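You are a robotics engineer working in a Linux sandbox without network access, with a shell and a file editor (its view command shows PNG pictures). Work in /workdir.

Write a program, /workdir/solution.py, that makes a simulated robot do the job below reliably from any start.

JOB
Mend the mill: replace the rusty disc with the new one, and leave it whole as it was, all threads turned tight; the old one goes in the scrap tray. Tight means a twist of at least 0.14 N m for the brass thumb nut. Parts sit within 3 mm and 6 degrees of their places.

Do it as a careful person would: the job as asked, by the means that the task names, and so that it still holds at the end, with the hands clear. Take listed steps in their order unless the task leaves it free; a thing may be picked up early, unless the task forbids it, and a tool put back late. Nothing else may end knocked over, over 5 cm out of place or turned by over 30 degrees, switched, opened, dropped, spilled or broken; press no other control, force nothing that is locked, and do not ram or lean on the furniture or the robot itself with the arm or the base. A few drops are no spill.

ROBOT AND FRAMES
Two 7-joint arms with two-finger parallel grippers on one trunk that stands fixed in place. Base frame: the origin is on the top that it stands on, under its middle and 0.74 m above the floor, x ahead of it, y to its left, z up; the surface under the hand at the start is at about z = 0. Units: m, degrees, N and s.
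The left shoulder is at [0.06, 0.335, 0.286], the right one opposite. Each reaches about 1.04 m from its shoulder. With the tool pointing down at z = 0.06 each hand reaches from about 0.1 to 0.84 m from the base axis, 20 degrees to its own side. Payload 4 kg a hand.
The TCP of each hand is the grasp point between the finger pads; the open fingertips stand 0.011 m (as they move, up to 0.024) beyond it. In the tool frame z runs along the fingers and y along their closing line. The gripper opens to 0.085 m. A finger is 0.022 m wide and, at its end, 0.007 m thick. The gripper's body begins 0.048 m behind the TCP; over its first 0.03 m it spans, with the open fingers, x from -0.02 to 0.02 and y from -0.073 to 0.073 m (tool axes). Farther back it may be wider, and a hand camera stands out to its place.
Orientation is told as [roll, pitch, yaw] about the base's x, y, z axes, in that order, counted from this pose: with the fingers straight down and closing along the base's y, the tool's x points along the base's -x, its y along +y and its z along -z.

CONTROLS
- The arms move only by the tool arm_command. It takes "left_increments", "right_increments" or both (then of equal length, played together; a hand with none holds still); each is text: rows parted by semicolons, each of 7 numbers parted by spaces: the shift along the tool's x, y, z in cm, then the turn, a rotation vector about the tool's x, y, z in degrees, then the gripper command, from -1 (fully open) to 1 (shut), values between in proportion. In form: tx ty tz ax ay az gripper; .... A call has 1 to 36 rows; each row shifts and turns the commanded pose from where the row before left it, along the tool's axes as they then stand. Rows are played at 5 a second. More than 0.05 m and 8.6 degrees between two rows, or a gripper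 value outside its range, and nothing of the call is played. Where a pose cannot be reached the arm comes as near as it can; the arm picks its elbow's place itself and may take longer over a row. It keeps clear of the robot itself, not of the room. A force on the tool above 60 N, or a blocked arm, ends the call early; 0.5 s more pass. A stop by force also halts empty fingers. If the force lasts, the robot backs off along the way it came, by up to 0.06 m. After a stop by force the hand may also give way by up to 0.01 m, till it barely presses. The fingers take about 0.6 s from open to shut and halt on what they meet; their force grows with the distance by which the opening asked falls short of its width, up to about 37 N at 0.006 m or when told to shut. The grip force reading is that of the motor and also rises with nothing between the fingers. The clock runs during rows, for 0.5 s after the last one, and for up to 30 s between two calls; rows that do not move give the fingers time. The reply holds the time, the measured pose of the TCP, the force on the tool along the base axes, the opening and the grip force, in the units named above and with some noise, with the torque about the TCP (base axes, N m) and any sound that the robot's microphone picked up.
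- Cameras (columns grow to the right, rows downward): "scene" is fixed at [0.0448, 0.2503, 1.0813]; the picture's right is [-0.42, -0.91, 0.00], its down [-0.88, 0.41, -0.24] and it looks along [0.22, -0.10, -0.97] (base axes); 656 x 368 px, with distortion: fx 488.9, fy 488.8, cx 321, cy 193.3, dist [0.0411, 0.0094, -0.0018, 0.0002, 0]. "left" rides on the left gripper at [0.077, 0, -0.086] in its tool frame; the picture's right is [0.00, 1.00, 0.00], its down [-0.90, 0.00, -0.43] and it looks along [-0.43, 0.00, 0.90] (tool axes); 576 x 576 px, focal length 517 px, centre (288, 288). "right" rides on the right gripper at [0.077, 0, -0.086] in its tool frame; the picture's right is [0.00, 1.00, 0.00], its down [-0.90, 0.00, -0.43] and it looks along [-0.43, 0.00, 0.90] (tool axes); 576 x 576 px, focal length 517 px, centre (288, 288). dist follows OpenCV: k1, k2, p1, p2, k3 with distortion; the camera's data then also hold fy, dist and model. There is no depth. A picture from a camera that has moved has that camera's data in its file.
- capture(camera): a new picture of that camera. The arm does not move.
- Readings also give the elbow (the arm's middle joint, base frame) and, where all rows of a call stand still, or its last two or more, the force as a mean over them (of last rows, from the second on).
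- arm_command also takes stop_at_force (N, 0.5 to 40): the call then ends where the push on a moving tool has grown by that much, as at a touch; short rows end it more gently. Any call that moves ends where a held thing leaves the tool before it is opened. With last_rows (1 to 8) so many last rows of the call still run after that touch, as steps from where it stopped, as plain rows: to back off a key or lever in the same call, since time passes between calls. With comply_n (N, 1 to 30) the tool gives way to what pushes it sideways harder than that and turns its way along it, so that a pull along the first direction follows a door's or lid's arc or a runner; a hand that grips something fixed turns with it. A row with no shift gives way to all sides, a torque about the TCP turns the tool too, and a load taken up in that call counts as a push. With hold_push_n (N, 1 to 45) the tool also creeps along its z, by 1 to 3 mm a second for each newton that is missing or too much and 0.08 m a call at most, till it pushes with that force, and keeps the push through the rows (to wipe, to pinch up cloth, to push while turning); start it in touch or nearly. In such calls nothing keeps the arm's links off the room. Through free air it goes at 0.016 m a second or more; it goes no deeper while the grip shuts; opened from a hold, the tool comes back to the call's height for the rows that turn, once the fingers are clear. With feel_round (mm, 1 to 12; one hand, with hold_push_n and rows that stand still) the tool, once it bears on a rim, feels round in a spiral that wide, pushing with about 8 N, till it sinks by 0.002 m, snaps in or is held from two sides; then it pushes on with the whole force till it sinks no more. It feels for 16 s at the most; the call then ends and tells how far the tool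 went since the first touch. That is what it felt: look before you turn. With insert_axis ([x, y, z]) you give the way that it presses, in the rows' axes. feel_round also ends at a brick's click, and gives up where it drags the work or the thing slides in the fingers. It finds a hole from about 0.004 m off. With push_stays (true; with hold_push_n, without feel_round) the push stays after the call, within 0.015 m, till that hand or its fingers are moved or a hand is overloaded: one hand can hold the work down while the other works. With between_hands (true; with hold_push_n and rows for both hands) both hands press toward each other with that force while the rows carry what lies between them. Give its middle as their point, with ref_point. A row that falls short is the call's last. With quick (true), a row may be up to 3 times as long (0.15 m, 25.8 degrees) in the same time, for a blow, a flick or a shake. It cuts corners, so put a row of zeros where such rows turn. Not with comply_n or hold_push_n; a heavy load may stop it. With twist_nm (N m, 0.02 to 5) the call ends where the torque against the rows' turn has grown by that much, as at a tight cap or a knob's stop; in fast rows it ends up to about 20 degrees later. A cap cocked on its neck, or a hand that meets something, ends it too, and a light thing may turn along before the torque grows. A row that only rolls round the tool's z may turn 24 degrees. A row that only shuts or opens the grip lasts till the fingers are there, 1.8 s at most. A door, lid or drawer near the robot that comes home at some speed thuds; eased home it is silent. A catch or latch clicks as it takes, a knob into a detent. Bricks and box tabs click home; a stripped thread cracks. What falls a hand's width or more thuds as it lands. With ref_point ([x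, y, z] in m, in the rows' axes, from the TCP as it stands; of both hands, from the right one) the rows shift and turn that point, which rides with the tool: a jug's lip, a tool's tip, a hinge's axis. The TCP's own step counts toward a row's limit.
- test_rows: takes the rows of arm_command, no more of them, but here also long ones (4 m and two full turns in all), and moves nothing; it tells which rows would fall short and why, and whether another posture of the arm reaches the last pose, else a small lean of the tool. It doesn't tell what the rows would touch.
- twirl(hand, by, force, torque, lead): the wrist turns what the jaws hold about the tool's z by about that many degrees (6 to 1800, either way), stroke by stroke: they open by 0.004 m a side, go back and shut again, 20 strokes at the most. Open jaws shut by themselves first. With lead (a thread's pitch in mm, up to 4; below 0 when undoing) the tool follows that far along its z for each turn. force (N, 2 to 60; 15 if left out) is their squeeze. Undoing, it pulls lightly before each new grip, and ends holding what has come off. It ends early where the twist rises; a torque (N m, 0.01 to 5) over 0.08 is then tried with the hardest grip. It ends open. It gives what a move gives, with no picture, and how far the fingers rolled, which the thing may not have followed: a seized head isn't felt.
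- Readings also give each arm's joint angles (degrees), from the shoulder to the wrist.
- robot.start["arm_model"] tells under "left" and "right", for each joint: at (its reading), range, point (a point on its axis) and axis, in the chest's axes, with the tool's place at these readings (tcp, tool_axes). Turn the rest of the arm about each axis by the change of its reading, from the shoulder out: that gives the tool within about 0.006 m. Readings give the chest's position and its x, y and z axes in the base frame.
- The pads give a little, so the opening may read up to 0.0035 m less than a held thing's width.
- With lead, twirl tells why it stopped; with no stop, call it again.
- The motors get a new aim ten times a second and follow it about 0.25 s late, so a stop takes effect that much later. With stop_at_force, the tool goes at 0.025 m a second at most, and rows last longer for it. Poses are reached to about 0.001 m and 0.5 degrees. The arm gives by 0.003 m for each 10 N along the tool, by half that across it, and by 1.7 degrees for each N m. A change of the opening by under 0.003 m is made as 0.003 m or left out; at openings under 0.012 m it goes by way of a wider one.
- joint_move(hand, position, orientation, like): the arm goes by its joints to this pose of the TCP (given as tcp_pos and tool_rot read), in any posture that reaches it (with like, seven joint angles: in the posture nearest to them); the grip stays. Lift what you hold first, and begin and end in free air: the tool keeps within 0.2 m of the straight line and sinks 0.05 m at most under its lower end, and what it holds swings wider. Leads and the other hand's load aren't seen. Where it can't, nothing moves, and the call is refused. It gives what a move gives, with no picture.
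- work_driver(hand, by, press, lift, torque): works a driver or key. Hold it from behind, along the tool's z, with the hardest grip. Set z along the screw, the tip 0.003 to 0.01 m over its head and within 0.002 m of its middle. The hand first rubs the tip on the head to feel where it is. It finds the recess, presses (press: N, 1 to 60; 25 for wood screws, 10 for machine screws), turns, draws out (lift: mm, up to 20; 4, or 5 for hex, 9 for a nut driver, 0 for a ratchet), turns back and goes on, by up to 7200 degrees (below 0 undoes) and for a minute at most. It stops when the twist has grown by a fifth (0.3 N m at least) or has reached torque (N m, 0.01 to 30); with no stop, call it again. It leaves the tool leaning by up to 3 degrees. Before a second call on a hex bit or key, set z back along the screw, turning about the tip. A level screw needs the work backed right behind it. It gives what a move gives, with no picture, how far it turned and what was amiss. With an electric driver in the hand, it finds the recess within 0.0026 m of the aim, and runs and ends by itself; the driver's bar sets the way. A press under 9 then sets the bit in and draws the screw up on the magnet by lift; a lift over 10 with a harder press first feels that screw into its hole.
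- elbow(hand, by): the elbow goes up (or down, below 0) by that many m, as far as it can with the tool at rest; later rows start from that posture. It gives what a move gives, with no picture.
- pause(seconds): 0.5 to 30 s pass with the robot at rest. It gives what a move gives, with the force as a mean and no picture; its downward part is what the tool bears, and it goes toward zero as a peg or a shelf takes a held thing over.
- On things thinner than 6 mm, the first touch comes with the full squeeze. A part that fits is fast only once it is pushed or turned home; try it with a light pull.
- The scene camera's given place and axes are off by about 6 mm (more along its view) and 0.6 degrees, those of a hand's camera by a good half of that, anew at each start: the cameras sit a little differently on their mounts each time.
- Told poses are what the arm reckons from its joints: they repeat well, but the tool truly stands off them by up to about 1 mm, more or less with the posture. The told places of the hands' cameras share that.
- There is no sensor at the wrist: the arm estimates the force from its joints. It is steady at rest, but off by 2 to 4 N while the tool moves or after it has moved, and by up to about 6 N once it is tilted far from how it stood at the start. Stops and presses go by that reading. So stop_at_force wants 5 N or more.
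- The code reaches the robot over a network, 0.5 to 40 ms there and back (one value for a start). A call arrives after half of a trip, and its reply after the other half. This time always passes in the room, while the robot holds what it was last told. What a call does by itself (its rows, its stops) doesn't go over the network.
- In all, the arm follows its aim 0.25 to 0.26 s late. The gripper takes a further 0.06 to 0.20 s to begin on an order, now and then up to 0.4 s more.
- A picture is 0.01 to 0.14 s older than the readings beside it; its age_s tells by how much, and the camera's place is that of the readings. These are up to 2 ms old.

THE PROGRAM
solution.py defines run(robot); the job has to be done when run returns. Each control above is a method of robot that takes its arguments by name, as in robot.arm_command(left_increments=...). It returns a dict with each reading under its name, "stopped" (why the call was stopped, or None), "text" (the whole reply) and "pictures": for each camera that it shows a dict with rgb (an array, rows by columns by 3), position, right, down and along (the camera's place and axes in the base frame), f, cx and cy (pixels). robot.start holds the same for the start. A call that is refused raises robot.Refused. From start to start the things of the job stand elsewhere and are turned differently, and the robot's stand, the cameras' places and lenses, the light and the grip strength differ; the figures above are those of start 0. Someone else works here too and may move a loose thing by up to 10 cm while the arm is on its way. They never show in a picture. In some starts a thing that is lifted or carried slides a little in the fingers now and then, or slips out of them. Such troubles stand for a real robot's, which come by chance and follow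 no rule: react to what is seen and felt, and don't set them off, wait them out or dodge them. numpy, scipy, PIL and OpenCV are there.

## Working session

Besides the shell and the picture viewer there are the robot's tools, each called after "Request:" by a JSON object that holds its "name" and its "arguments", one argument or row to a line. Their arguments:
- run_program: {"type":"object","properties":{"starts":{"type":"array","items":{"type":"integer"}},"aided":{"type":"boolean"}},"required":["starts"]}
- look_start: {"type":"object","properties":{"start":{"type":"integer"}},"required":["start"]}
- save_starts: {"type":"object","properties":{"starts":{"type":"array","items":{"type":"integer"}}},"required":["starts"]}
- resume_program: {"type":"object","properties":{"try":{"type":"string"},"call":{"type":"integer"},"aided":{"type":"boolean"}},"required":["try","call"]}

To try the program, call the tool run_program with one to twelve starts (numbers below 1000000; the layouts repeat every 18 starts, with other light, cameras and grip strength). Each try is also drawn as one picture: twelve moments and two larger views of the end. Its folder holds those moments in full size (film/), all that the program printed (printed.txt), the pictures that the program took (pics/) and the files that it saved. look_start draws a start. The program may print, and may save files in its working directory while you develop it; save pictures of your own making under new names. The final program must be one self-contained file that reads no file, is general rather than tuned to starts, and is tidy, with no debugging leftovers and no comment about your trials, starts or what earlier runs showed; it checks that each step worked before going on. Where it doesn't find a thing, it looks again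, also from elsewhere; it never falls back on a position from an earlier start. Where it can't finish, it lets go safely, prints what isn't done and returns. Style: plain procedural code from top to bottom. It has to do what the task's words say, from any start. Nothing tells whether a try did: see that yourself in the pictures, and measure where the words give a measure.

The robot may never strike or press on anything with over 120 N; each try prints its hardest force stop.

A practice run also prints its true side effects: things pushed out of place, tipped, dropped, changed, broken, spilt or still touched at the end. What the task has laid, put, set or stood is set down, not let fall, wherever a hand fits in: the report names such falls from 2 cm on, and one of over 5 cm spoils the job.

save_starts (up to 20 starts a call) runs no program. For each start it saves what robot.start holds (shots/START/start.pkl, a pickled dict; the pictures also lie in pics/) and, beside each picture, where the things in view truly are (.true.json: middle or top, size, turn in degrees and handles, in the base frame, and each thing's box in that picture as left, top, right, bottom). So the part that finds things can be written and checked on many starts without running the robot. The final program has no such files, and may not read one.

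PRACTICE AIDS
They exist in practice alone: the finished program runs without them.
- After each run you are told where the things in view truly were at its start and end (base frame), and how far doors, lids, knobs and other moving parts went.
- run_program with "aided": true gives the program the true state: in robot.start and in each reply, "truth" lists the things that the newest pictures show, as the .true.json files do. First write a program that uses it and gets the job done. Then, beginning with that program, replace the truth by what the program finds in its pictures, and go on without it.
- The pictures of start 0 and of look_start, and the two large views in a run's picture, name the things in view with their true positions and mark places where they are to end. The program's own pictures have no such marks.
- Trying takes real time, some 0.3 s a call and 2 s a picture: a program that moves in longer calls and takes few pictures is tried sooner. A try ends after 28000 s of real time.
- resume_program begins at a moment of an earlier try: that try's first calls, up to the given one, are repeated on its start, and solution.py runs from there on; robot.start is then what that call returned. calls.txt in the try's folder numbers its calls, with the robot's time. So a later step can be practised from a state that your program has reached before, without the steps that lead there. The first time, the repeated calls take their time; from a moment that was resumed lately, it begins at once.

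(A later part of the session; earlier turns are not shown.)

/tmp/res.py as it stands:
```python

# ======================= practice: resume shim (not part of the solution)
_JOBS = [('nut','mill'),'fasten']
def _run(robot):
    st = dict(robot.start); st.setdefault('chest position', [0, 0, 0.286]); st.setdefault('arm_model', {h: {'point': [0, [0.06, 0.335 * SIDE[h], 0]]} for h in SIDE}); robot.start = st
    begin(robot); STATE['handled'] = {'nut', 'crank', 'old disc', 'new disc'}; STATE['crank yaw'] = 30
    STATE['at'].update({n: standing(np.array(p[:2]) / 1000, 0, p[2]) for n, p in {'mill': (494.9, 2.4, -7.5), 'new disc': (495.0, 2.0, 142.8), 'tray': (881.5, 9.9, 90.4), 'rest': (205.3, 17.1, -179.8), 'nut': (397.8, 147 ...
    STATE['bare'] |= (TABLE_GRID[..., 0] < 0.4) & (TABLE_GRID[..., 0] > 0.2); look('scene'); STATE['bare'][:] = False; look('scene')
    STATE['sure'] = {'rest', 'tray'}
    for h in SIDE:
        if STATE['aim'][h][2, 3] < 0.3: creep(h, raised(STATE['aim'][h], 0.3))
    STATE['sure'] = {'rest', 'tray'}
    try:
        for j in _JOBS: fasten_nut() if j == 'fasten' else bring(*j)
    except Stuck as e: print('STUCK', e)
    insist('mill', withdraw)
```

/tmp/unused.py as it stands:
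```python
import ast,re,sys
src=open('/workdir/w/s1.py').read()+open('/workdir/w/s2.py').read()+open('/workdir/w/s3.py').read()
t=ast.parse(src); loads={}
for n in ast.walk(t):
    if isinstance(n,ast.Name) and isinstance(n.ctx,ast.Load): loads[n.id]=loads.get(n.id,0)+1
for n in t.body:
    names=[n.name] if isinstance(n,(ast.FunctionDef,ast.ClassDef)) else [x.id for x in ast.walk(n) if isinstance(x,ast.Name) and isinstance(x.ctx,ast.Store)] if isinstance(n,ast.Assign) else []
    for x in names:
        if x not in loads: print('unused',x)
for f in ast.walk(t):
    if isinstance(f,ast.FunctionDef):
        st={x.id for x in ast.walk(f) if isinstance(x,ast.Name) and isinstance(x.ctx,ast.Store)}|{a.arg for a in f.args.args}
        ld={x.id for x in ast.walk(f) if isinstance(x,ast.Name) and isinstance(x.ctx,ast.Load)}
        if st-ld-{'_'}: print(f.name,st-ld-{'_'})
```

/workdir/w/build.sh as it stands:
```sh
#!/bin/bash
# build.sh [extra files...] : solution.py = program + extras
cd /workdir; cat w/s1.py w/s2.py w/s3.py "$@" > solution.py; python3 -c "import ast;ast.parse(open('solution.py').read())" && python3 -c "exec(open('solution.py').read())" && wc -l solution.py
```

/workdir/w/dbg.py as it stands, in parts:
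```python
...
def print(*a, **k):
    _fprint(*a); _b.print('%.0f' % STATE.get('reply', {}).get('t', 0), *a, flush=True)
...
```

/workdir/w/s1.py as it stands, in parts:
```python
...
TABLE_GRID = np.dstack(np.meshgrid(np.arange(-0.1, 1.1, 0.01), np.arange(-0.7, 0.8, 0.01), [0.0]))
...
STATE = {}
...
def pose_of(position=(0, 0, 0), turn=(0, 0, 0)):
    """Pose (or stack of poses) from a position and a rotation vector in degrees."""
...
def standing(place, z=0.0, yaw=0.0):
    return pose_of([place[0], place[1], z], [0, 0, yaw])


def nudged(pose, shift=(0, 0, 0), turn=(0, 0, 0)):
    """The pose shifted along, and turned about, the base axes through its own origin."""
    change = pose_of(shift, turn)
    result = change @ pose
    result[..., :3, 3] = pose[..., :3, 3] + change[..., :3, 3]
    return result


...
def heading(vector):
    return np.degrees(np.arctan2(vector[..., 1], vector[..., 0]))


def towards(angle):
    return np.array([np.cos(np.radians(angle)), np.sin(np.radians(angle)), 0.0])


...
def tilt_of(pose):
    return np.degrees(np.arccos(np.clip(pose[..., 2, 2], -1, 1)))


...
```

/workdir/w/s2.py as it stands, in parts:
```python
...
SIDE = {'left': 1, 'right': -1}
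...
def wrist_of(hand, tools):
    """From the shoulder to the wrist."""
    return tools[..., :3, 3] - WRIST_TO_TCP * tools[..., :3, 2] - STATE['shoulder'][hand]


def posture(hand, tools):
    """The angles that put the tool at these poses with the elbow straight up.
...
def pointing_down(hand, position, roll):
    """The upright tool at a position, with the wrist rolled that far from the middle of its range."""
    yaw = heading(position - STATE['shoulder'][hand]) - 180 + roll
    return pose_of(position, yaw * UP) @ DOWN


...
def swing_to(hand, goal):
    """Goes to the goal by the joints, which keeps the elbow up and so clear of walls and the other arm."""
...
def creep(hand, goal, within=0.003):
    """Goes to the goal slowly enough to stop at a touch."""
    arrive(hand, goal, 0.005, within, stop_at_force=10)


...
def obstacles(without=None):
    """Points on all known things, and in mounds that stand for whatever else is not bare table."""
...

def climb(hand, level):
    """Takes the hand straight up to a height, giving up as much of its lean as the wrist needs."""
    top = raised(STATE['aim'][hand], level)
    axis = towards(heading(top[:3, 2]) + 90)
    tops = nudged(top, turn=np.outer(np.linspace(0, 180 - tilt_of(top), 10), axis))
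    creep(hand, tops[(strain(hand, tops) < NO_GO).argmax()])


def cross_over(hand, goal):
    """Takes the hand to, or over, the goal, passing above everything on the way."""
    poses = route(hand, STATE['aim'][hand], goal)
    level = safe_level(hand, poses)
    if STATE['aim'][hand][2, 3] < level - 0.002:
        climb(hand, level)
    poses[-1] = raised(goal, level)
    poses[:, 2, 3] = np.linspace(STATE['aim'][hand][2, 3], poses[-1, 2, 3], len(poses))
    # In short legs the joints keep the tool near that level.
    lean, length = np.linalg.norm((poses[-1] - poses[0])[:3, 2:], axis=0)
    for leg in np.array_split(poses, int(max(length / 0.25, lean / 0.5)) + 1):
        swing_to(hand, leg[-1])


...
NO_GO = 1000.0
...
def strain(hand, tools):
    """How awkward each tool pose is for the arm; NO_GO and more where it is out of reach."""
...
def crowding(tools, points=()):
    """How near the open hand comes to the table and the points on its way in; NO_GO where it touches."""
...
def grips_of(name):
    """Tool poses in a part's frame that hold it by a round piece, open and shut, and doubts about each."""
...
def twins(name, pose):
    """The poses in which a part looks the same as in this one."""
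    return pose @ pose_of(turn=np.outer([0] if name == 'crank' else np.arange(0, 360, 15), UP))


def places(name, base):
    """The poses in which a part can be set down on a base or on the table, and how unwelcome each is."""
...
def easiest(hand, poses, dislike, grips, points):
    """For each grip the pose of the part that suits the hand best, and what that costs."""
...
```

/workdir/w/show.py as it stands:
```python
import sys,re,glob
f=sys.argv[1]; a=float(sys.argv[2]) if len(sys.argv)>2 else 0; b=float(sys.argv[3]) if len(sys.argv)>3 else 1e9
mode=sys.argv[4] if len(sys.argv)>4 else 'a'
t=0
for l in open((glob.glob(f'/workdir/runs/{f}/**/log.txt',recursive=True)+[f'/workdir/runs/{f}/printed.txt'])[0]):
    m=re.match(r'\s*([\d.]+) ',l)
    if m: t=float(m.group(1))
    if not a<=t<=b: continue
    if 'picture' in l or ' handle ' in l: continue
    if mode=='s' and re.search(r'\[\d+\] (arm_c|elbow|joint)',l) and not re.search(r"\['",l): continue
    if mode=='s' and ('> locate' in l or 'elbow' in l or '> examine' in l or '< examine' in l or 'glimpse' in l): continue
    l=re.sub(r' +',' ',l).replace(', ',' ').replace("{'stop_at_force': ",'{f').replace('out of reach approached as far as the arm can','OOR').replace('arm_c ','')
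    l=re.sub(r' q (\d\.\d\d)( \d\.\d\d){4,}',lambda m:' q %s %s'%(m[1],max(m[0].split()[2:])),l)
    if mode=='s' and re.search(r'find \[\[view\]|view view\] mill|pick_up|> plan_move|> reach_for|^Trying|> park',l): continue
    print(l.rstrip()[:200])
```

```bash
cd /workdir && cat runs/055_start2056/printed.txt; python3 w/show.py 055_start2056 0 1260 a | grep -v "picture" | cut -c1-240 | tail -130
```

```text
1145 Trying again: the nut slipped out of the fingers.
1181 Trying again: the left hand was held up on its way.
 921.9 > plan_move [nut mill]
 921.9 < plan_move = [left (-1.3 0.0 -9.4 y0.0 t7.5) table False 224 (260.0 180.0 18.0 y-30.0 t180.0)] 2.9s
 921.9 > reach_for [left nut (-1.3 0.0 -9.4 y0.0 t7.5)]
 954.6 [83] l 11 {f10} [273.0 212.4 243.7] [4.5 1.7 40.3] F [-0.7 0.7 -2.4] Tz -0.15 w 0.0851 q [22 0 -6 119 0 65 111] e [57 337 707]
 963.0 [84] joint l 1 [269.3 220.4 243.4] [0.0 -6.3 -158.4] F [-1.1 3.8 -0.4] Tz 0.0 w 0.0851 q [16 -1 -5 121 -4 65 -40] e [49 339 706]
 964.1 [85] l 1 [269.3 220.4 243.4] [0.0 -6.3 -158.4] F [-1.1 3.8 -0.4] Tz 0.0 w 0.0424 q [16 -1 -5 121 -4 65 -40] e [49 339 706]
 970.4 [86] l 29 {f10} [269.1 221.1 105.5] [0.0 -6.3 -158.4] F [0.9 1.6 -0.6] Tz 0.04 w 0.0424 q [21 15 0 136 -7 32 -36] e [166 294 690]
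 970.4 - track [view nut 0.25] = True (261.8 218.3 15.9 y21.6 t179.2) q 0.74 TRUE c(262 219 9) y57.0 t180 z[0.0 0.018]
 974.6 [88] l 18 {f10} [260.0 218.0 25.3] [-0.2 -6.8 -158.4] F [-1.3 1.3 -1.4] Tz 0.15 w 0.0424 q [19 31 -4 142 -11 11 -33] e [269 262 644]
 975.5 [89] l 2 {f10} [260.3 217.9 25.4] [-0.1 -6.7 -158.4] F [-1.3 1.2 -1.4] Tz 0.16 w 0.0424 q [19 31 -4 142 -11 11 -33] e [268 262 645]
 976.4 [90] l 1 [260.3 217.8 25.4] [-0.1 -6.7 -158.4] F [-1.3 1.0 -1.2] Tz 0.14 w 0.0296 q [19 31 -4 142 -11 11 -33] e [268 262 645]
 976.4 < pick_up = table 3.0s
 976.4 > locate [table]
 976.4 > set_down [table]
 984.1 [91] l 36 {f10} [260.3 217.7 203.8] [-0.1 -6.7 -158.4] F [0.3 -0.1 -3.3] Tz -0.04 w 0.0291 q [22 1 0 127 -5 56 -41] e [70 332 706]
 986.5 [92] l 9 {f10} [260.8 217.6 243.8] [-0.1 -6.7 -158.4] F [-0.2 3.1 -2.4] Tz -0.17 w 0.0291 q [22 -2 0 122 -5 65 -42] e [44 341 705]
 987.2 [93] joint l 1 [260.8 217.6 243.6] [-0.1 -6.7 -158.4] F [-0.3 3.1 -2.4] Tz -0.18 w 0.0291 q [22 -2 0 122 -5 65 -42] e [44 341 705]
 987.2 - measure_load [view nut] = None (262.0 218.1 234.2 y19.9 t179.1) held(2.4 -0.1 9.2 y1.7 t5.9) q 0.59 0.68 TRUE c(263 219 227) y64.0 t179 z[0.218 0.236]
 991.5 [95] joint l 1 [258.8 180.5 243.4] [0.3 -5.9 151.8] F [-1.5 1.5 -2.6] Tz -0.02 w 0.0291 q [28 1 -6 118 -1 66 -6] e [68 331 707]
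 991.5 - measure_load [view nut] = None (259.9 179.3 231.1 y-30.5 t176.7) held(2.7 0.5 12.1 y2.4 t9.2) q 0.12 0.59 TRUE c(261 179 224) y16.0 t178 z[0.215 0.234]
1000.1 [97] l 36 {f10} [259.4 180.4 65.1] [-0.2 -8.3 152.3] F [0.3 0.6 -1.6] Tz 0.06 w 0.0291 q [34 25 -1 133 0 29 -7] e [212 231 664]
1002.0 [98] l 7 {f10} [259.5 180.5 35.5] [-0.3 -9.0 152.3] F [0.4 1.8 -0.3] Tz 0.13 w 0.0291 q [34 31 -1 134 0 23 -7] e [244 210 644]
1003.7 [99] l 5 {f6} [259.2 180.9 28.1] [-0.3 -9.0 152.3] F [0.9 2.0 0.0] Tz 0.03 w 0.0291 q [34 32 -1 134 0 21 -7] e [250 206 640] ['stopped in row 5 (left hand): the force on the tool changed by as 
1004.6 [100] l 1 [259.2 180.9 28.0] [-0.3 -9.0 152.3] F [1.1 1.7 -0.4] Tz 0.03 w 0.0424 q [34 32 -1 134 0 21 -7] e [250 206 640]
1008.7 [101] l 18 {f10} [270.5 174.7 107.3] [-0.3 -9.0 152.3] F [0.0 0.6 -1.9] Tz -0.1 w 0.0424 q [33 20 -1 128 0 40 -7] e [184 254 681]
1008.7 > locate [mill]
1008.7 > locate [mill]
1008.7 > locate [nut]
1008.7 > examine [nut (260.0 180.0 18.0 y-30.0 t180.0)]
1009.9 [103] l 1 [270.4 174.8 107.1] [-0.3 -9.0 152.3] F [0.1 0.6 -1.8] Tz -0.09 w 0.0851 q [33 20 -1 128 0 40 -7] e [184 254 681]
1012.8 [104] l 12 {f10} [270.0 174.9 159.3] [-0.3 -9.0 152.3] F [-0.3 1.9 -2.1] Tz -0.19 w 0.0851 q [33 13 -1 124 0 51 -7] e [143 282 696]
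1018.6 [105] joint l 1 [260.0 180.1 178.1] [0.0 0.1 -107.8] F [1.0 0.5 0.9] Tz -0.08 w 0.0851 q [40 3 4 130 0 46 -108] e [80 319 705]
1024.9 [107] joint l 1 [260.0 180.1 178.0] [0.0 0.3 142.4] F [0.2 0.6 -0.3] Tz 0.03 w 0.0851 q [33 3 -3 130 0 45 0] e [82 321 706]
1031.2 [109] joint l 1 [259.8 180.0 177.7] [-0.1 0.0 32.2] F [0.4 2.4 -1.5] Tz -0.02 w 0.0851 q [35 3 -1 130 0 45 111] e [82 320 705]
1031.2 - find [[view view view] nut [0.26 0.18 0.018] 0.15] = [(261.2 178.8 16.8 y120.5 t179.5) 0.724] TRUE c(261 180 9) y16.0 t180 z[0.0 0.018] 27.2s
1031.2 < examine = [(261.2 178.8 16.8 y120.5 t179.5) 0.724] 27.4s
1031.2 > pick_up [nut mill]
1031.2 > plan_move [nut mill]
1031.2 > park [left (267.1 177.4 26.5 y-14.8 t142.3)]
1067.7 [111] l 30 {f10} [259.4 179.8 318.1] [-0.1 0.0 32.2] F [-0.3 2.0 -1.8] Tz -0.16 w 0.0851 q [35 -7 -1 111 0 76 111] e [17 366 703]
1074.0 [112] joint l 1 [360.4 335.3 379.3] [-0.1 0.0 179.9] F [0.4 1.3 -0.8] Tz 0.04 w 0.0851 q [9 -2 10 95 0 86 0] e [47 338 705]
1074.0 < plan_move = [right (6.1 0.0 -9.7 y0.0 t37.5) table False 120 (420.0 -180.0 19.1 y120.0 t105.0)] 5.7s
1074.0 > reach_for [right nut (6.1 0.0 -9.7 y0.0 t37.5)]
1074.0 > examine_mill [right [0.495 0.002 0. ]]
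1077.5 [114] joint r 1 [469.7 -195.5 359.3] [-0.2 0.0 -105.9] F [-1.9 0.2 -0.2] Tz -0.04 w 0.0851 q [18 16 1 77 0 86 56] e [174 -297 689]
1080.9 [115] joint r 1 [495.2 2.2 339.7] [0.0 0.2 -32.1] F [-1.1 -0.7 0.5] Tz 0.13 w 0.0851 q [36 33 0 53 0 92 110] e [250 -194 635]
1087.2 [117] joint r 1 [495.2 2.7 340.3] [0.0 -0.1 -142.0] F [-1.8 0.4 0.6] Tz -0.03 w 0.0851 q [37 33 1 53 0 92 1] e [248 -191 635]
1093.5 [119] joint r 1 [494.8 2.6 339.8] [-0.2 0.0 107.9] F [-0.4 1.1 -0.3] Tz -0.03 w 0.0851 q [38 33 2 54 -1 92 -108] e [244 -190 636]
1095.3 [121] joint r 1 [494.7 2.2 210.0] [-0.1 0.0 107.9] F [0.2 1.2 1.7] Tz 0.03 w 0.0851 q [38 36 2 73 -1 70 -108] e [257 -177 624]
1101.6 [123] joint r 1 [495.2 2.4 210.2] [0.1 0.0 -142.2] F [-1.0 -1.6 -0.5] Tz 0.01 w 0.0851 q [36 36 -2 72 1 70 0] e [266 -186 623]
1107.9 [125] joint r 1 [495.2 2.3 210.3] [0.1 0.0 -32.2] F [0.2 -0.7 0.2] Tz 0.03 w 0.0851 q [35 36 -3 72 2 70 108] e [268 -188 624]
1107.9 - calibrate [[view view view view view view] arr(11200 4 4)] = True [-3.02 -1.38 -4.09] [-0.14 0. 0. ] 4.6s
1107.9 - find [[view view view view view view] mill [0.495 0.002 0. ] 0.15] = [(493.8 2.6 -0.0 y0.0 t0.0) 0.976] TRUE c(450 14 59) y-8.0 t0 z[0.0 0.118] 1.9s
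1107.9 < examine_mill = [(493.8 2.6 -0.0 y-8.1 t0.0) 0.976] 7.2s
1107.9 > park [left (267.1 177.4 26.5 y-14.8 t142.3)]
1119.4 [127] joint r 1 [408.3 90.6 190.0] [-18.9 -3.0 -112.6] F [-0.5 0.4 1.0] Tz 0.15 w 0.0851 q [42 45 1 63 -16 83 29] e [284 -133 581]
1124.3 [128] joint r 1 [314.8 165.8 171.2] [0.6 -37.5 165.1] F [1.2 -0.1 2.0] Tz 0.21 w 0.0851 q [46 53 0 59 -32 89 -53] e [297 -91 537]
1125.9 [129] r 1 [314.8 165.8 171.2] [0.6 -37.5 165.1] F [1.3 -0.1 2.0] Tz 0.22 w 0.0424 q [46 53 0 59 -32 89 -53] e [297 -91 537]
1130.0 [130] r 18 {f10} [314.4 165.8 89.7] [0.6 -37.5 165.1] F [1.6 -0.9 2.0] Tz 0.05 w 0.0424 q [45 59 0 63 -32 80 -48] e [315 -75 502]
1130.0 - track [view nut 0.25] = True (258.4 180.1 17.6 y-14.5 t176.9) q 0.53 s0.70 TRUE c(261 180 9) y16.0 t180 z[0.0 0.018]
1134.6 [132] r 18 {f10} [264.6 178.3 27.0] [3.7 -37.7 163.2] F [1.1 0.5 1.7] Tz 0.11 w 0.0424 q [50 63 0 67 -33 73 -49] e [305 -46 476]
1135.6 [133] r 2 {f10} [265.3 178.8 27.5] [3.9 -38.1 163.1] F [0.8 -0.2 0.8] Tz 0.01 w 0.0424 q [49 63 0 67 -33 73 -49] e [306 -46 473]
1136.7 [134] r 1 [264.5 178.8 28.0] [3.8 -38.1 163.2] F [2.0 1.2 1.9] Tz 0.18 w 0.0301 q [49 63 0 67 -33 73 -49] e [306 -46 475]
1136.7 < pick_up = table 13.4s
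1136.7 > locate [table]
1136.7 > set_down [table]
1141.0 [135] r 19 {f10} [264.5 179.3 116.2] [3.9 -38.1 163.1] F [0.8 -1.0 -1.0] Tz 0.03 w 0.0301 q [49 55 0 65 -32 80 -54] e [288 -68 523]
1141.8 [136] joint r 1 [264.5 179.2 115.8] [3.9 -38.1 163.1] F [0.7 -0.9 -1.0] Tz 0.03 w 0.0301 q [49 55 0 65 -32 80 -54] e [288 -68 523]
1141.8 - measure_load [view nut] = None (259.3 179.0 106.6 y-15.3 t176.4) held(1.8 1.0 10.4 y0.9 t36.7) q 0.30 0.70 TRUE c(261 179 97) y16.0 t179 z[0.088 0.107]
1141.8 > park [left (144.6 178.5 27.4 y-29.1 t143.3)]
1144.8 [138] joint r 1 [176.2 190.6 119.5] [0.2 -38.0 155.4] F [-0.1 0.0 1.7] Tz 0.03 w 0.0203 q [56 45 0 87 -43 61 -54] e [232 -82 579] ['heard: thud' 'stopped (right hand): the held thing left the t
1144.8 > recover [nut the nut slipped out of the fingers]
Trying again: the nut slipped out of the fingers.
1145.8 [139] r 1 [178.1 190.3 118.5] [0.2 -37.9 155.3] F [0.5 -0.3 0.2] Tz 0.0 w 0.0424 q [56 45 0 87 -42 61 -54] e [233 -82 578]
1148.9 [140] r 13 {f10} [211.7 175.2 166.2] [0.2 -37.9 155.3] F [-0.1 -0.3 0.4] Tz 0.0 w 0.0424 q [52 42 0 84 -40 69 -57] e [235 -108 597]
1148.9 > locate [mill]
1148.9 > examine [mill (493.8 2.6 0.0 y-8.1 t0.0)]
1148.9 > examine_mill [right [0.494 0.003 0. ]]
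1150.5 [141] r 1 [211.7 175.1 165.7] [0.2 -37.9 155.3] F [-0.9 -0.7 0.2] Tz -0.04 w 0.0851 q [52 42 0 84 -40 69 -57] e [236 -107 597]
1152.7 [142] joint r 1 [355.1 114.2 253.7] [6.6 -20.3 136.1] F [1.0 -0.1 1.0] Tz -0.04 w 0.0851 q [44 37 0 67 -20 83 -83] e [245 -153 619]
1154.6 [143] joint r 1 [494.4 2.4 340.0] [0.3 0.1 107.9] F [-0.5 0.7 -0.3] Tz 0.09 w 0.0851 q [37 33 1 53 0 92 -109] e [248 -191 635]
1160.9 [145] joint r 1 [493.6 2.3 339.8] [0.2 -0.1 -142.0] F [-0.2 -0.1 0.9] Tz 0.03 w 0.0851 q [36 33 -1 54 1 92 0] e [250 -194 636]
1167.2 [147] joint r 1 [493.6 2.7 339.9] [0.1 0.0 -31.9] F [-1.2 0.8 0.1] Tz -0.01 w 0.0851 q [36 33 -1 54 0 92 110] e [248 -195 637]
1167.2 - find [[view view view] mill [0.494 0.003 0. ] 0.15] = [(493.6 2.8 -0.3 y0.0 t0.0) 0.91] TRUE c(450 14 59) y-8.0 t0 z[0.0 0.118]
1167.2 < examine_mill = [(493.6 2.8 -0.3 y-8.3 t0.0) 0.91]
1167.2 < examine = [(493.6 2.8 -0.3 y-8.3 t0.0) 0.91]
1167.2 > locate [mill]
1167.2 > locate [nut]
1167.2 > examine [nut (171.2 191.8 110.3 y-25.2 t178.6)]
1167.2 > park [right (183.5 175.9 229.1 y-52.2 t175.0)]
1171.9 [149] joint r 1 [468.9 -195.4 359.9] [0.1 0.1 -105.8] F [-1.0 -0.3 0.4] Tz 0.1 w 0.0851 q [19 16 2 77 0 86 56] e [171 -296 690]
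1175.3 [150] joint r 1 [361.5 -335.6 380.0] [-0.2 0.1 -179.9] F [-1.9 -0.1 0.3] Tz 0.09 w 0.0851 q [9 -2 10 95 0 86 1] e [47 -338 706]
1181.1 [151] joint l 1 [192.3 177.3 319.3] [-5.3 1.2 -124.1] F [0.5 1.1 -2.0] Tz 0.11 w 0.0851 q [51 -10 2 113 0 82 -105] e [16 391 700] ['the left upper arm leant on something up to 62 N' 'hardest pr
1181.1 > recover [nut the left hand was held up on its way]
Trying again: the left hand was held up on its way.
1182.2 [152] l 1 [192.0 177.0 318.6] [-5.2 1.3 -124.0] F [0.4 1.0 -1.5] Tz 0.05 w 0.0419 q [51 -10 1 113 0 81 -105] e [16 391 700] ['the left upper arm leant on something up to 16 N']
1182.2 > locate [mill]
1182.2 > examine [mill (493.6 2.8 0.0 y-8.3 t0.0)]
1182.2 > examine_mill [left [0.494 0.003 0. ]]
1183.9 [153] l 1 [192.9 177.1 319.6] [-5.2 1.3 -124.0] F [0.9 1.1 -2.1] Tz -0.04 w 0.0851 q [50 -10 1 113 0 82 -105] e [17 391 700] ['the left upper arm leant on something up to 13 N']
1185.7 [154] joint l 1 [339.1 69.3 329.5] [-2.8 0.9 -115.9] F [-1.9 1.1 -1.4] Tz -0.04 w 0.0851 q [43 12 0 88 0 82 -106] e [127 273 697]
1187.9 [155] joint l 1 [493.8 3.0 339.2] [0.0 -0.1 -107.5] F [-0.7 3.0 -0.9] Tz -0.12 w 0.0851 q [37 32 2 55 -1 91 -108] e [243 193 639]
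1194.2 [157] joint l 1 [493.6 2.9 339.6] [-0.2 0.1 142.5] F [-0.2 0.3 -0.8] Tz 0.08 w 0.0851 q [36 32 -1 55 0 91 0] e [247 199 638]
1200.5 [159] joint l 1 [493.3 2.8 340.2] [-0.1 -0.1 32.5] F [-0.5 2.3 -0.7] Tz -0.06 w 0.0851 q [36 32 0 55 0 91 110] e [246 197 639]
1200.5 - find [[view view view] mill [0.494 0.003 0. ] 0.15] = [(494.7 2.3 -0.3 y0.0 t0.0) 0.727] TRUE c(450 14 59) y-8.0 t0 z[0.0 0.118]
1200.5 < examine_mill = [(494.7 2.3 -0.3 y-7.6 t0.0) 0.727] 1.5s
1200.5 < examine = [(494.7 2.3 -0.3 y-7.6 t0.0) 0.727] 1.5s
1200.5 > locate [mill]
1200.5 > locate [nut]
1200.5 > examine [nut (171.2 191.8 110.3 y-25.2 t178.6)]
1204.3 [161] joint l 1 [338.9 57.9 284.8] [2.1 1.0 25.3] F [-0.4 2.1 -0.2] Tz 0.23 w 0.0851 q [43 14 0 94 0 73 110] e [139 262 693]
1206.5 [162] joint l 1 [183.2 175.5 229.3] [4.7 1.6 18.0] F [1.4 1.6 -0.8] Tz 0.02 w 0.0851 q [51 -5 0 127 0 63 110] e [38 365 704]
1212.8 [164] joint l 1 [184.0 175.7 228.9] [0.2 -4.9 127.6] F [2.0 3.1 0.7] Tz 0.06 w 0.0851 q [45 -5 -4 127 0 62 2] e [35 364 705]
1219.1 [166] joint l 1 [219.2 129.7 215.9] [-18.9 6.8 -123.2] F [0.3 2.4 0.9] Tz -0.03 w 0.0851 q [52 14 1 111 0 73 -109] e [129 246 692]
1219.1 - find [[view view view] nut [0.171 0.192 0.11 ] 0.15] = [(151.2 202.3 13.7 y-25.0 t90.1) 0.568] TRUE c(155 212 15) y153.0 t90 z[-0.005 0.035] 26.0s
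1219.1 < examine = [(151.2 202.3 13.7 y-25.0 t90.1) 0.568] 26.2s
1219.1 > pick_up [nut mill]
1219.1 > plan_move [nut mill]
1219.1 < plan_move = [left (20.7 0.0 9.9 y0.0 t75.0) table False 67.3 (220.0 -140.0 10.6 y30.0 t60.0)] 3.2s
1219.1 > reach_for [left nut (20.7 0.0 9.9 y0.0 t75.0)]
1250.4 [169] joint l 1 [166.1 183.7 108.8] [-13.1 14.4 -118.7] F [1.2 1.2 1.9] Tz 0.21 w 0.0851 q [62 19 1 134 6 45 -129] e [129 209 682]
1252.0 [170] l 1 [166.2 183.5 108.9] [-13.0 14.3 -118.7] F [1.2 1.0 1.9] Tz 0.2 w 0.0416 q [62 19 1 134 6 45 -129] e [129 209 682]
1253.0 [171] l 2 {f10} [166.2 183.5 108.9] [-13.0 14.3 -118.7] F [1.2 1.0 1.9] Tz 0.21 w 0.0416 q [62 19 1 134 6 45 -129] e [129 209 682]
1253.0 - track [view nut 0.25] = True (150.9 202.3 13.1 y-27.3 t89.7) q 0.60 s0.64 TRUE c(155 212 15) y153.0 t90 z[-0.005 0.035]
1257.6 [173] l 18 {f10} [159.2 209.1 33.6] [-13.5 14.8 -119.2] F [0.0 1.4 1.5] Tz 0.32 w 0.0416 q [63 33 3 142 8 24 -131] e [169 126 637]
1258.5 [174] l 2 {f10} [159.2 209.0 33.7] [-13.4 14.8 -119.2] F [0.0 1.4 1.5] Tz 0.33 w 0.0416 q [63 33 3 142 8 24 -131] e [169 126 637]
1259.4 [175] l 1 [159.1 208.8 33.6] [-13.2 15.0 -119.4] F [0.1 1.9 1.1] Tz 0.22 w 0.0291 q [63 33 3 142 8 23 -131] e [166 126 637]
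1259.4 < pick_up = table 3.8s
1259.4 > locate [table]
1259.4 > set_down [table]
```

```bash
cd /workdir && grep -l "leant on" runs/*/log.txt | wc -l; ls -d runs/*/ | wc -l; grep -H "leant on" runs/*/log.txt | sed -E 's/^runs\/([0-9]+_start[0-9]+)\/log.txt: *([0-9.]+) .* q (\[.*\]) e (\[[^]]*\]) (.*)/\1 \2 \3 \4 \5/' | cut -c1-260 | head -50; grep -n "leant" runs/055_start2056/log.txt | head -1 | cut -c150-600
```

```text
3
167
037_start1 649.5 [-18, 57, 1, 77, 1, 92, 2] [393, 444, 514] ['the left wrist leant on something, up to 47 N', 'hardest press of base, trunk or arm so far: 47 N', 'stopped in row 17 (left hand): the force on the tool changed by as much as was asked; the command
037_start1 659.5 [-17, 57, 1, 73, 1, 97, 2] [396, 443, 512] ['the left wrist leant on something, up to 39 N', 'stopped in row 11 (left hand): the force on the tool changed by as much as was asked; the commanded pose now l']
037_start1 667.4 [-17, 57, 1, 71, 1, 98, 2] [396, 444, 510] ['the left wrist leant on something, up to 20 N', 'stopped in row 8 (left hand): the force on the tool changed by as much as was asked; the commanded pose now li']
037_start1 675.1 [-17, 58, 1, 70, 1, 100, 3] [400, 442, 505] ['the left wrist leant on something, up to 34 N', 'stops so far: 1', 'stopped in row 7 (left hand): the arm was blocked (hand on something outside); the commanded pose is now the m']
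037_start1 683.4 [-17, 58, 1, 70, 1, 99, 3] [400, 441, 506] ['the left wrist leant on something, up to 22 N', 'stopped in row 9 (left hand): the force on the tool changed by as much as was asked; the commanded pose now li']
037_start2 937.2 [13, 63, 3, 66, 48, 88, -124] [429, 251, 472] ['the left forearm leant on something, up to 31 N', 'stops so far: 1', 'stopped in row 12 (left hand): the arm was blocked (forearm on something outside); the commanded pose is now t']
055_start2056 1181.1 [51, -10, 2, 113, 0, 82, -105] [16, 391, 700] ['the left upper arm leant on something, up to 62 N', 'hardest press of base, trunk or arm so far: 61 N', 'stops so far: 1', 'stopped (left hand): the arm was blocked (upper arm on something ou
055_start2056 1182.2 [51, -10, 1, 113, 0, 81, -105] [16, 391, 700] ['the left upper arm leant on something, up to 16 N']
055_start2056 1183.9 [50, -10, 1, 113, 0, 82, -105] [17, 391, 700] ['the left upper arm leant on something, up to 13 N']
6, 391, 700] ['the left upper arm leant on something, up to 62 N', 'hardest press of base, trunk or arm so far: 61 N', 'stops so far: 1', 'stopped (left hand): the arm was blocked (upper arm on something outside); the commanded pose is now the measu']
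```

View /workdir/runs/055_start2056/film.png

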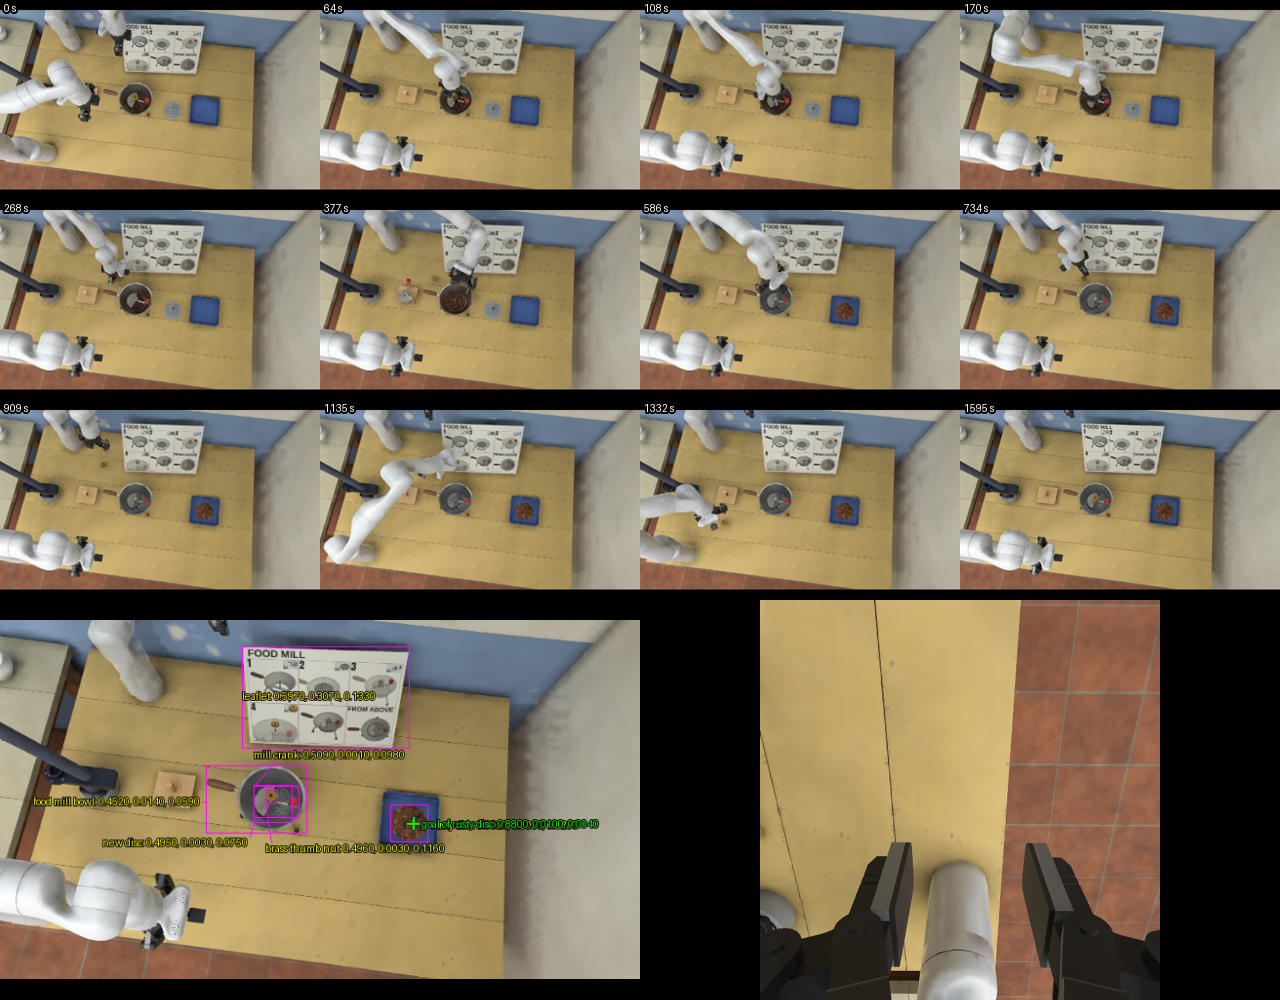

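```bash
cd /workdir && cat w/res.py; grep -n "plan_move  =\|test_rows\|REFUSED" runs/055_start2056/log.txt | cut -c1-330
```

```text
# ======================= practice: resume shim (not part of the solution)
_JOBS = JOBS_HERE
def _run(robot):
    st = dict(robot.start); st.setdefault('chest position', [0, 0, 0.286]); st.setdefault('arm_model', {h: {'point': [0, [0.06, 0.335 * SIDE[h], 0]]} for h in SIDE}); robot.start = st
    begin(robot); STATE['handled'] = {'nut', 'crank', 'old disc', 'new disc'}; STATE['crank yaw'] = 30
    STATE['at'].update({n: standing(np.array(p[:2]) / 1000, 0, p[2]) for n, p in AT_HERE.items()})
    STATE['bare'] |= (TABLE_GRID[..., 0] < 0.4) & (TABLE_GRID[..., 0] > 0.2); look('scene'); STATE['bare'][:] = False; look('scene')
    STATE['sure'] = {'rest', 'tray'}
    for h in SIDE:
        if STATE['aim'][h][2, 3] < 0.3: creep(h, raised(STATE['aim'][h], 0.3))
    STATE['sure'] = {'rest', 'tray'}
    try:
        for j in _JOBS: fasten_nut() if j == 'fasten' else bring(*j)
    except Stuck as e: print('STUCK', e)
    insist('mill', withdraw)
44: 703.7     < plan_move  = [left (6.1 0.0 -9.7 y0.0 t37.5) table False 113 (700.0 20.0 19.1 y-90.0 t105.0)]  6.7s
93: 824.4     < plan_move  = [left (-1.3 0.0 -9.4 y0.0 t7.5) table False 225 (260.0 180.0 18.0 y-30.0 t180.0)]  3.1s
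134: 921.9     < plan_move  = [left (-1.3 0.0 -9.4 y0.0 t7.5) table False 224 (260.0 180.0 18.0 y-30.0 t180.0)]  2.9s
181:1074.0     < plan_move  = [right (6.1 0.0 -9.7 y0.0 t37.5) table False 120 (420.0 -180.0 19.1 y120.0 t105.0)]  5.7s
287:1219.1     < plan_move  = [left (20.7 0.0 9.9 y0.0 t75.0) table False 67.3 (220.0 -140.0 10.6 y30.0 t60.0)]  3.2s
335:1332.3     < plan_move  = [right (-2.3 0.0 28.5 y180.0 t172.5) mill False 1.28 (494.7 2.3 114.0 y-142.6 t0.0)]  
```

```bash
cd /workdir && cat > /tmp/ud.py <<'E'
import numpy as np,sys
g={}; exec(''.join(open(f'/workdir/w/s{i}.py').read() for i in (1,2,3)),g); globals().update(g); S=STATE
S.update({'at':{'mill':standing((0.495,0.002),0,-8),'rest':standing((0.205,0.02)),'tray':standing((0.88,0.01))},
  'sure':{'mill','rest','tray'},'missed':{'left':[],'right':[]},'working':'left','load':{},
  'shoulder':{'left':np.array([0.06,0.335,0.286]),'right':np.array([0.06,-0.335,0.286])}})
G=TABLE_GRID; S['bare']=(abs(G[...,1])<0.42)&(G[...,0]<1.05)&~((G[...,0]>0.45)&(G[...,0]<0.76)&(G[...,1]>0.17))
for xy in [(0.398,0.147),(0.34,0.14),(0.26,0.18),(0.3,-0.2),(0.6,-0.2),(0.4,-0.15)]:
    S['at']['nut']=pose_of((*xy,0.018),(180,0,0))
    for hand in SIDE:
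        grips,holds,doubts=grips_of('nut')
        starts,costs=easiest(hand,twins('nut',S['at']['nut']),0.0,grips,obstacles())
        able=costs+doubts<1000
        if not able.any(): print(xy,hand,'none'); continue
        P,D=places('nut','table')
        ends,more=easiest(hand,P,D,holds[able],obstacles(without='nut'))
        tot=(costs+doubts)[able]+more
        for i in np.argsort(tot)[:2]:
            t0=starts[able][i]@grips[able][i]; t1=ends[i]@holds[able][i]
            d=D[np.abs(P-ends[i]).sum((1,2)).argmin()]
            print(xy,hand,'tot %.0f doubts %.1f pick %.1f (strain %.1f) place %.1f (dislike %.1f strain %.1f crowd %.1f) tilt %.0f lean0 %.0f lean1 %.0f at'%(tot[i],doubts[able][i],costs[able][i],strain(hand,t0),more[i],d,strain(hand,t1),crowding(t1[None])[0],tilt_of(ends[i]),180-tilt_of(t0),180-tilt_of(t1)),np.round(ends[i][:2,3],2))
E
python3 /tmp/ud.py
```

```text
(0.398, 0.147) left tot 202 doubts 5.0 pick 2.2 (strain 0.1) place 194.5 (dislike 192.2 strain 0.1 crowd 2.1) tilt 180 lean0 8 lean1 8 at [0.34 0.14]
(0.398, 0.147) left tot 203 doubts 4.0 pick 3.4 (strain 0.1) place 195.6 (dislike 192.2 strain 0.1 crowd 3.3) tilt 180 lean0 8 lean1 8 at [0.34 0.14]
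(0.398, 0.147) right tot 84 doubts 5.0 pick 12.1 (strain 5.9) place 66.7 (dislike 57.1 strain 6.5 crowd 3.0) tilt 105 lean0 22 lean1 52 at [0.06 0.14]
(0.398, 0.147) right tot 85 doubts 5.0 pick 10.0 (strain 6.0) place 69.6 (dislike 57.1 strain 7.5 crowd 5.0) tilt 105 lean0 15 lean1 60 at [0.06 0.14]
(0.34, 0.14) left tot 93 doubts 20.0 pick 7.7 (strain 3.1) place 65.4 (dislike 56.9 strain 5.0 crowd 3.5) tilt 105 lean0 38 lean1 37 at [0.34 0.18]
(0.34, 0.14) left tot 201 doubts 5.0 pick 2.3 (strain 0.1) place 194.1 (dislike 191.8 strain 0.1 crowd 2.1) tilt 180 lean0 8 lean1 8 at [0.34 0.14]
(0.34, 0.14) right tot 83 doubts 5.0 pick 11.5 (strain 5.3) place 66.3 (dislike 56.7 strain 6.5 crowd 3.0) tilt 105 lean0 22 lean1 52 at [0.06 0.14]
(0.34, 0.14) right tot 83 doubts 5.0 pick 9.0 (strain 4.9) place 69.2 (dislike 56.7 strain 7.5 crowd 5.0) tilt 105 lean0 15 lean1 60 at [0.06 0.14]
(0.26, 0.18) left tot 90 doubts 20.0 pick 4.4 (strain 1.6) place 65.7 (dislike 57.1 strain 5.0 crowd 3.5) tilt 105 lean0 38 lean1 37 at [0.34 0.18]
(0.26, 0.18) left tot 201 doubts 5.0 pick 2.2 (strain 0.1) place 194.0 (dislike 191.8 strain 0.1 crowd 2.1) tilt 180 lean0 8 lean1 8 at [0.26 0.18]
(0.26, 0.18) right tot 84 doubts 5.0 pick 12.9 (strain 6.7) place 65.8 (dislike 56.2 strain 6.5 crowd 3.0) tilt 105 lean0 22 lean1 52 at [0.06 0.14]
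(0.26, 0.18) right tot 85 doubts 5.0 pick 10.9 (strain 6.9) place 68.7 (dislike 56.2 strain 7.5 crowd 5.0) tilt 105 lean0 15 lean1 60 at [0.06 0.14]
(0.3, -0.2) left none
(0.3, -0.2) right tot 81 doubts 5.0 pick 4.3 (strain 0.3) place 71.4 (dislike 55.0 strain 11.4 crowd 5.0) tilt 105 lean0 15 lean1 60 at [ 0.38 -0.26]
(0.3, -0.2) right tot 87 doubts 20.0 pick 4.4 (strain 1.6) place 63.0 (dislike 54.9 strain 4.5 crowd 3.5) tilt 105 lean0 38 lean1 37 at [ 0.38 -0.18]
(0.6, -0.2) left tot 76 doubts 5.0 pick 8.5 (strain 2.3) place 62.0 (dislike 54.8 strain 4.2 crowd 3.0) tilt 105 lean0 22 lean1 52 at [ 0.66 -0.22]
(0.6, -0.2) left tot 85 doubts 20.0 pick 5.0 (strain 2.2) place 59.8 (dislike 54.6 strain 1.7 crowd 3.5) tilt 105 lean0 38 lean1 37 at [ 0.62 -0.22]
(0.6, -0.2) right tot 85 doubts 20.0 pick 4.5 (strain 1.7) place 60.3 (dislike 54.6 strain 2.2 crowd 3.5) tilt 105 lean0 38 lean1 37 at [ 0.62 -0.18]
(0.6, -0.2) right tot 90 doubts 28.0 pick 6.3 (strain 3.4) place 56.1 (dislike 54.6 strain 1.1 crowd 0.4) tilt 105 lean0 45 lean1 30 at [ 0.58 -0.22]
(0.4, -0.15) left tot 212 doubts 5.0 pick 7.8 (strain 5.7) place 199.1 (dislike 192.2 strain 4.8 crowd 2.1) tilt 180 lean0 8 lean1 8 at [ 0.34 -0.14]
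(0.4, -0.15) left tot 213 doubts 4.0 pick 8.9 (strain 5.7) place 200.3 (dislike 192.2 strain 4.8 crowd 3.3) tilt 180 lean0 8 lean1 8 at [ 0.34 -0.14]
(0.4, -0.15) right tot 87 doubts 20.0 pick 4.4 (strain 1.6) place 62.2 (dislike 54.6 strain 4.0 crowd 3.5) tilt 105 lean0 38 lean1 37 at [ 0.42 -0.18]
(0.4, -0.15) right tot 88 doubts 28.0 pick 9.7 (strain 7.2) place 50.3 (dislike 47.1 strain 1.1 crowd 2.1) tilt 90 lean0 60 lean1 30 at [ 0.38 -0.18]
```

```bash
cd /workdir && python3 - <<'E'
def sub(f,a,b):
    s=open(f).read(); assert s.count(a)==1,(f,a,s.count(a)); open(f,'w').write(s.replace(a,b))
sub('w/s2.py','''def climb(hand, level):
    """Takes the hand straight up to a height, giving up as much of its lean as the wrist needs."""''','''def clear_behind(hand, tool):
    """The pose, shifted away from the shoulder until the elbow no longer leans back towards a wall."""
    tools = nudged(tool, np.outer(np.arange(0, 0.06, 0.005), towards(heading(wrist_of(hand, tool)))))
    return tools[np.minimum(posture(hand, tools)[1], -5).argmax()]


def climb(hand, level):
    """Takes the hand up to a height, giving up as much of its lean as the wrist needs."""''')
sub('w/s2.py','''    creep(hand, tops[(strain(hand, tops) < NO_GO).argmax()])''','''    creep(hand, clear_behind(hand, tops[(strain(hand, tops) < NO_GO).argmax()]))''')
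sub('w/s2.py','''        swing_to(hand, leg[-1])''','''        swing_to(hand, clear_behind(hand, leg[-1]))''')
E
cat > /tmp/cb.py <<'E'
import numpy as np
g={}; exec(''.join(open(f'/workdir/w/s{i}.py').read() for i in (1,2,3)),g); globals().update(g); S=STATE
S.update({'shoulder':{'left':np.array([0.06,0.335,0.286]),'right':np.array([0.06,-0.335,0.286])}})
for p in [(0.183,0.176,0.32),(0.183,0.176,0.23),(0.183,0.176,0.1),(0.26,0.18,0.318),(0.34,0.3,0.36),(0.36,0.335,0.38),(0.288,0.156,0.34),(0.15,0.2,0.3),(0.15,0.2,0.2)]:
    t=pointing_down('left',np.array(p),30); c=clear_behind('left',t); print(p,np.round(posture('left',t)[:2]),np.round(c[:3,3],3),np.round(posture('left',c)[:2]))
E
python3 /tmp/cb.py; grep -h " q \[" runs/05[0-4]_*/log.txt | sed -E 's/.* q \[(-?[0-9]+), (-?[0-9]+),.*/\2/' | sort -n | uniq -c | head -12
```

```text
(0.183, 0.176, 0.32) [-52. -15.] [0.217 0.132 0.32 ] [-52.  -7.]
(0.183, 0.176, 0.23) [-52.  -9.] [0.201 0.152 0.23 ] [-52.  -5.]
(0.183, 0.176, 0.1) [-52.  11.] [0.183 0.176 0.1  ] [-52.  11.]
(0.26, 0.18, 0.318) [-38.  -7.] [0.272 0.171 0.318] [-38.  -5.]
(0.34, 0.3, 0.36) [-7. -4.] [0.34 0.3  0.36] [-7. -4.]
(0.36, 0.335, 0.38) [ 0. -2.] [0.36  0.335 0.38 ] [ 0. -2.]
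(0.288, 0.156, 0.34) [-38.  -3.] [0.288 0.156 0.34 ] [-38.  -3.]
(0.15, 0.2, 0.3) [-56. -20.] [0.181 0.154 0.3  ] [-56. -12.]
(0.15, 0.2, 0.2) [-56. -12.] [0.178 0.158 0.2  ] [-56.  -5.]
      1 -11
      4 -10
      1 -9
      2 -8
      1 -7
      6 -6
     11 -5
     73 -4
     58 -3
     77 -2
    170 -1
     92 0
```

```bash
cd /workdir && sed -i 's/np.outer(np.arange(0, 0.06, 0.005), towards(heading(wrist_of(hand, tool))))/np.outer(np.arange(0, 0.08, 0.005), towards(heading(wrist_of(hand, tool))))/' w/s2.py && w/build.sh && python3 /tmp/unused.py; awk 'length>110{print FILENAME": "FNR}' solution.py; grep -n -i "truth\|open(\|debug\|practice\|trial run\|start [0-9]" solution.py; cp solution.py w/clean_056.py; python3 -c "print([(s,s%18) for s in range(3001,3019)])"
```

```text
1618 solution.py
[(3001, 13), (3002, 14), (3003, 15), (3004, 16), (3005, 17), (3006, 0), (3007, 1), (3008, 2), (3009, 3), (3010, 4), (3011, 5), (3012, 6), (3013, 7), (3014, 8), (3015, 9), (3016, 10), (3017, 11), (3018, 12)]
```

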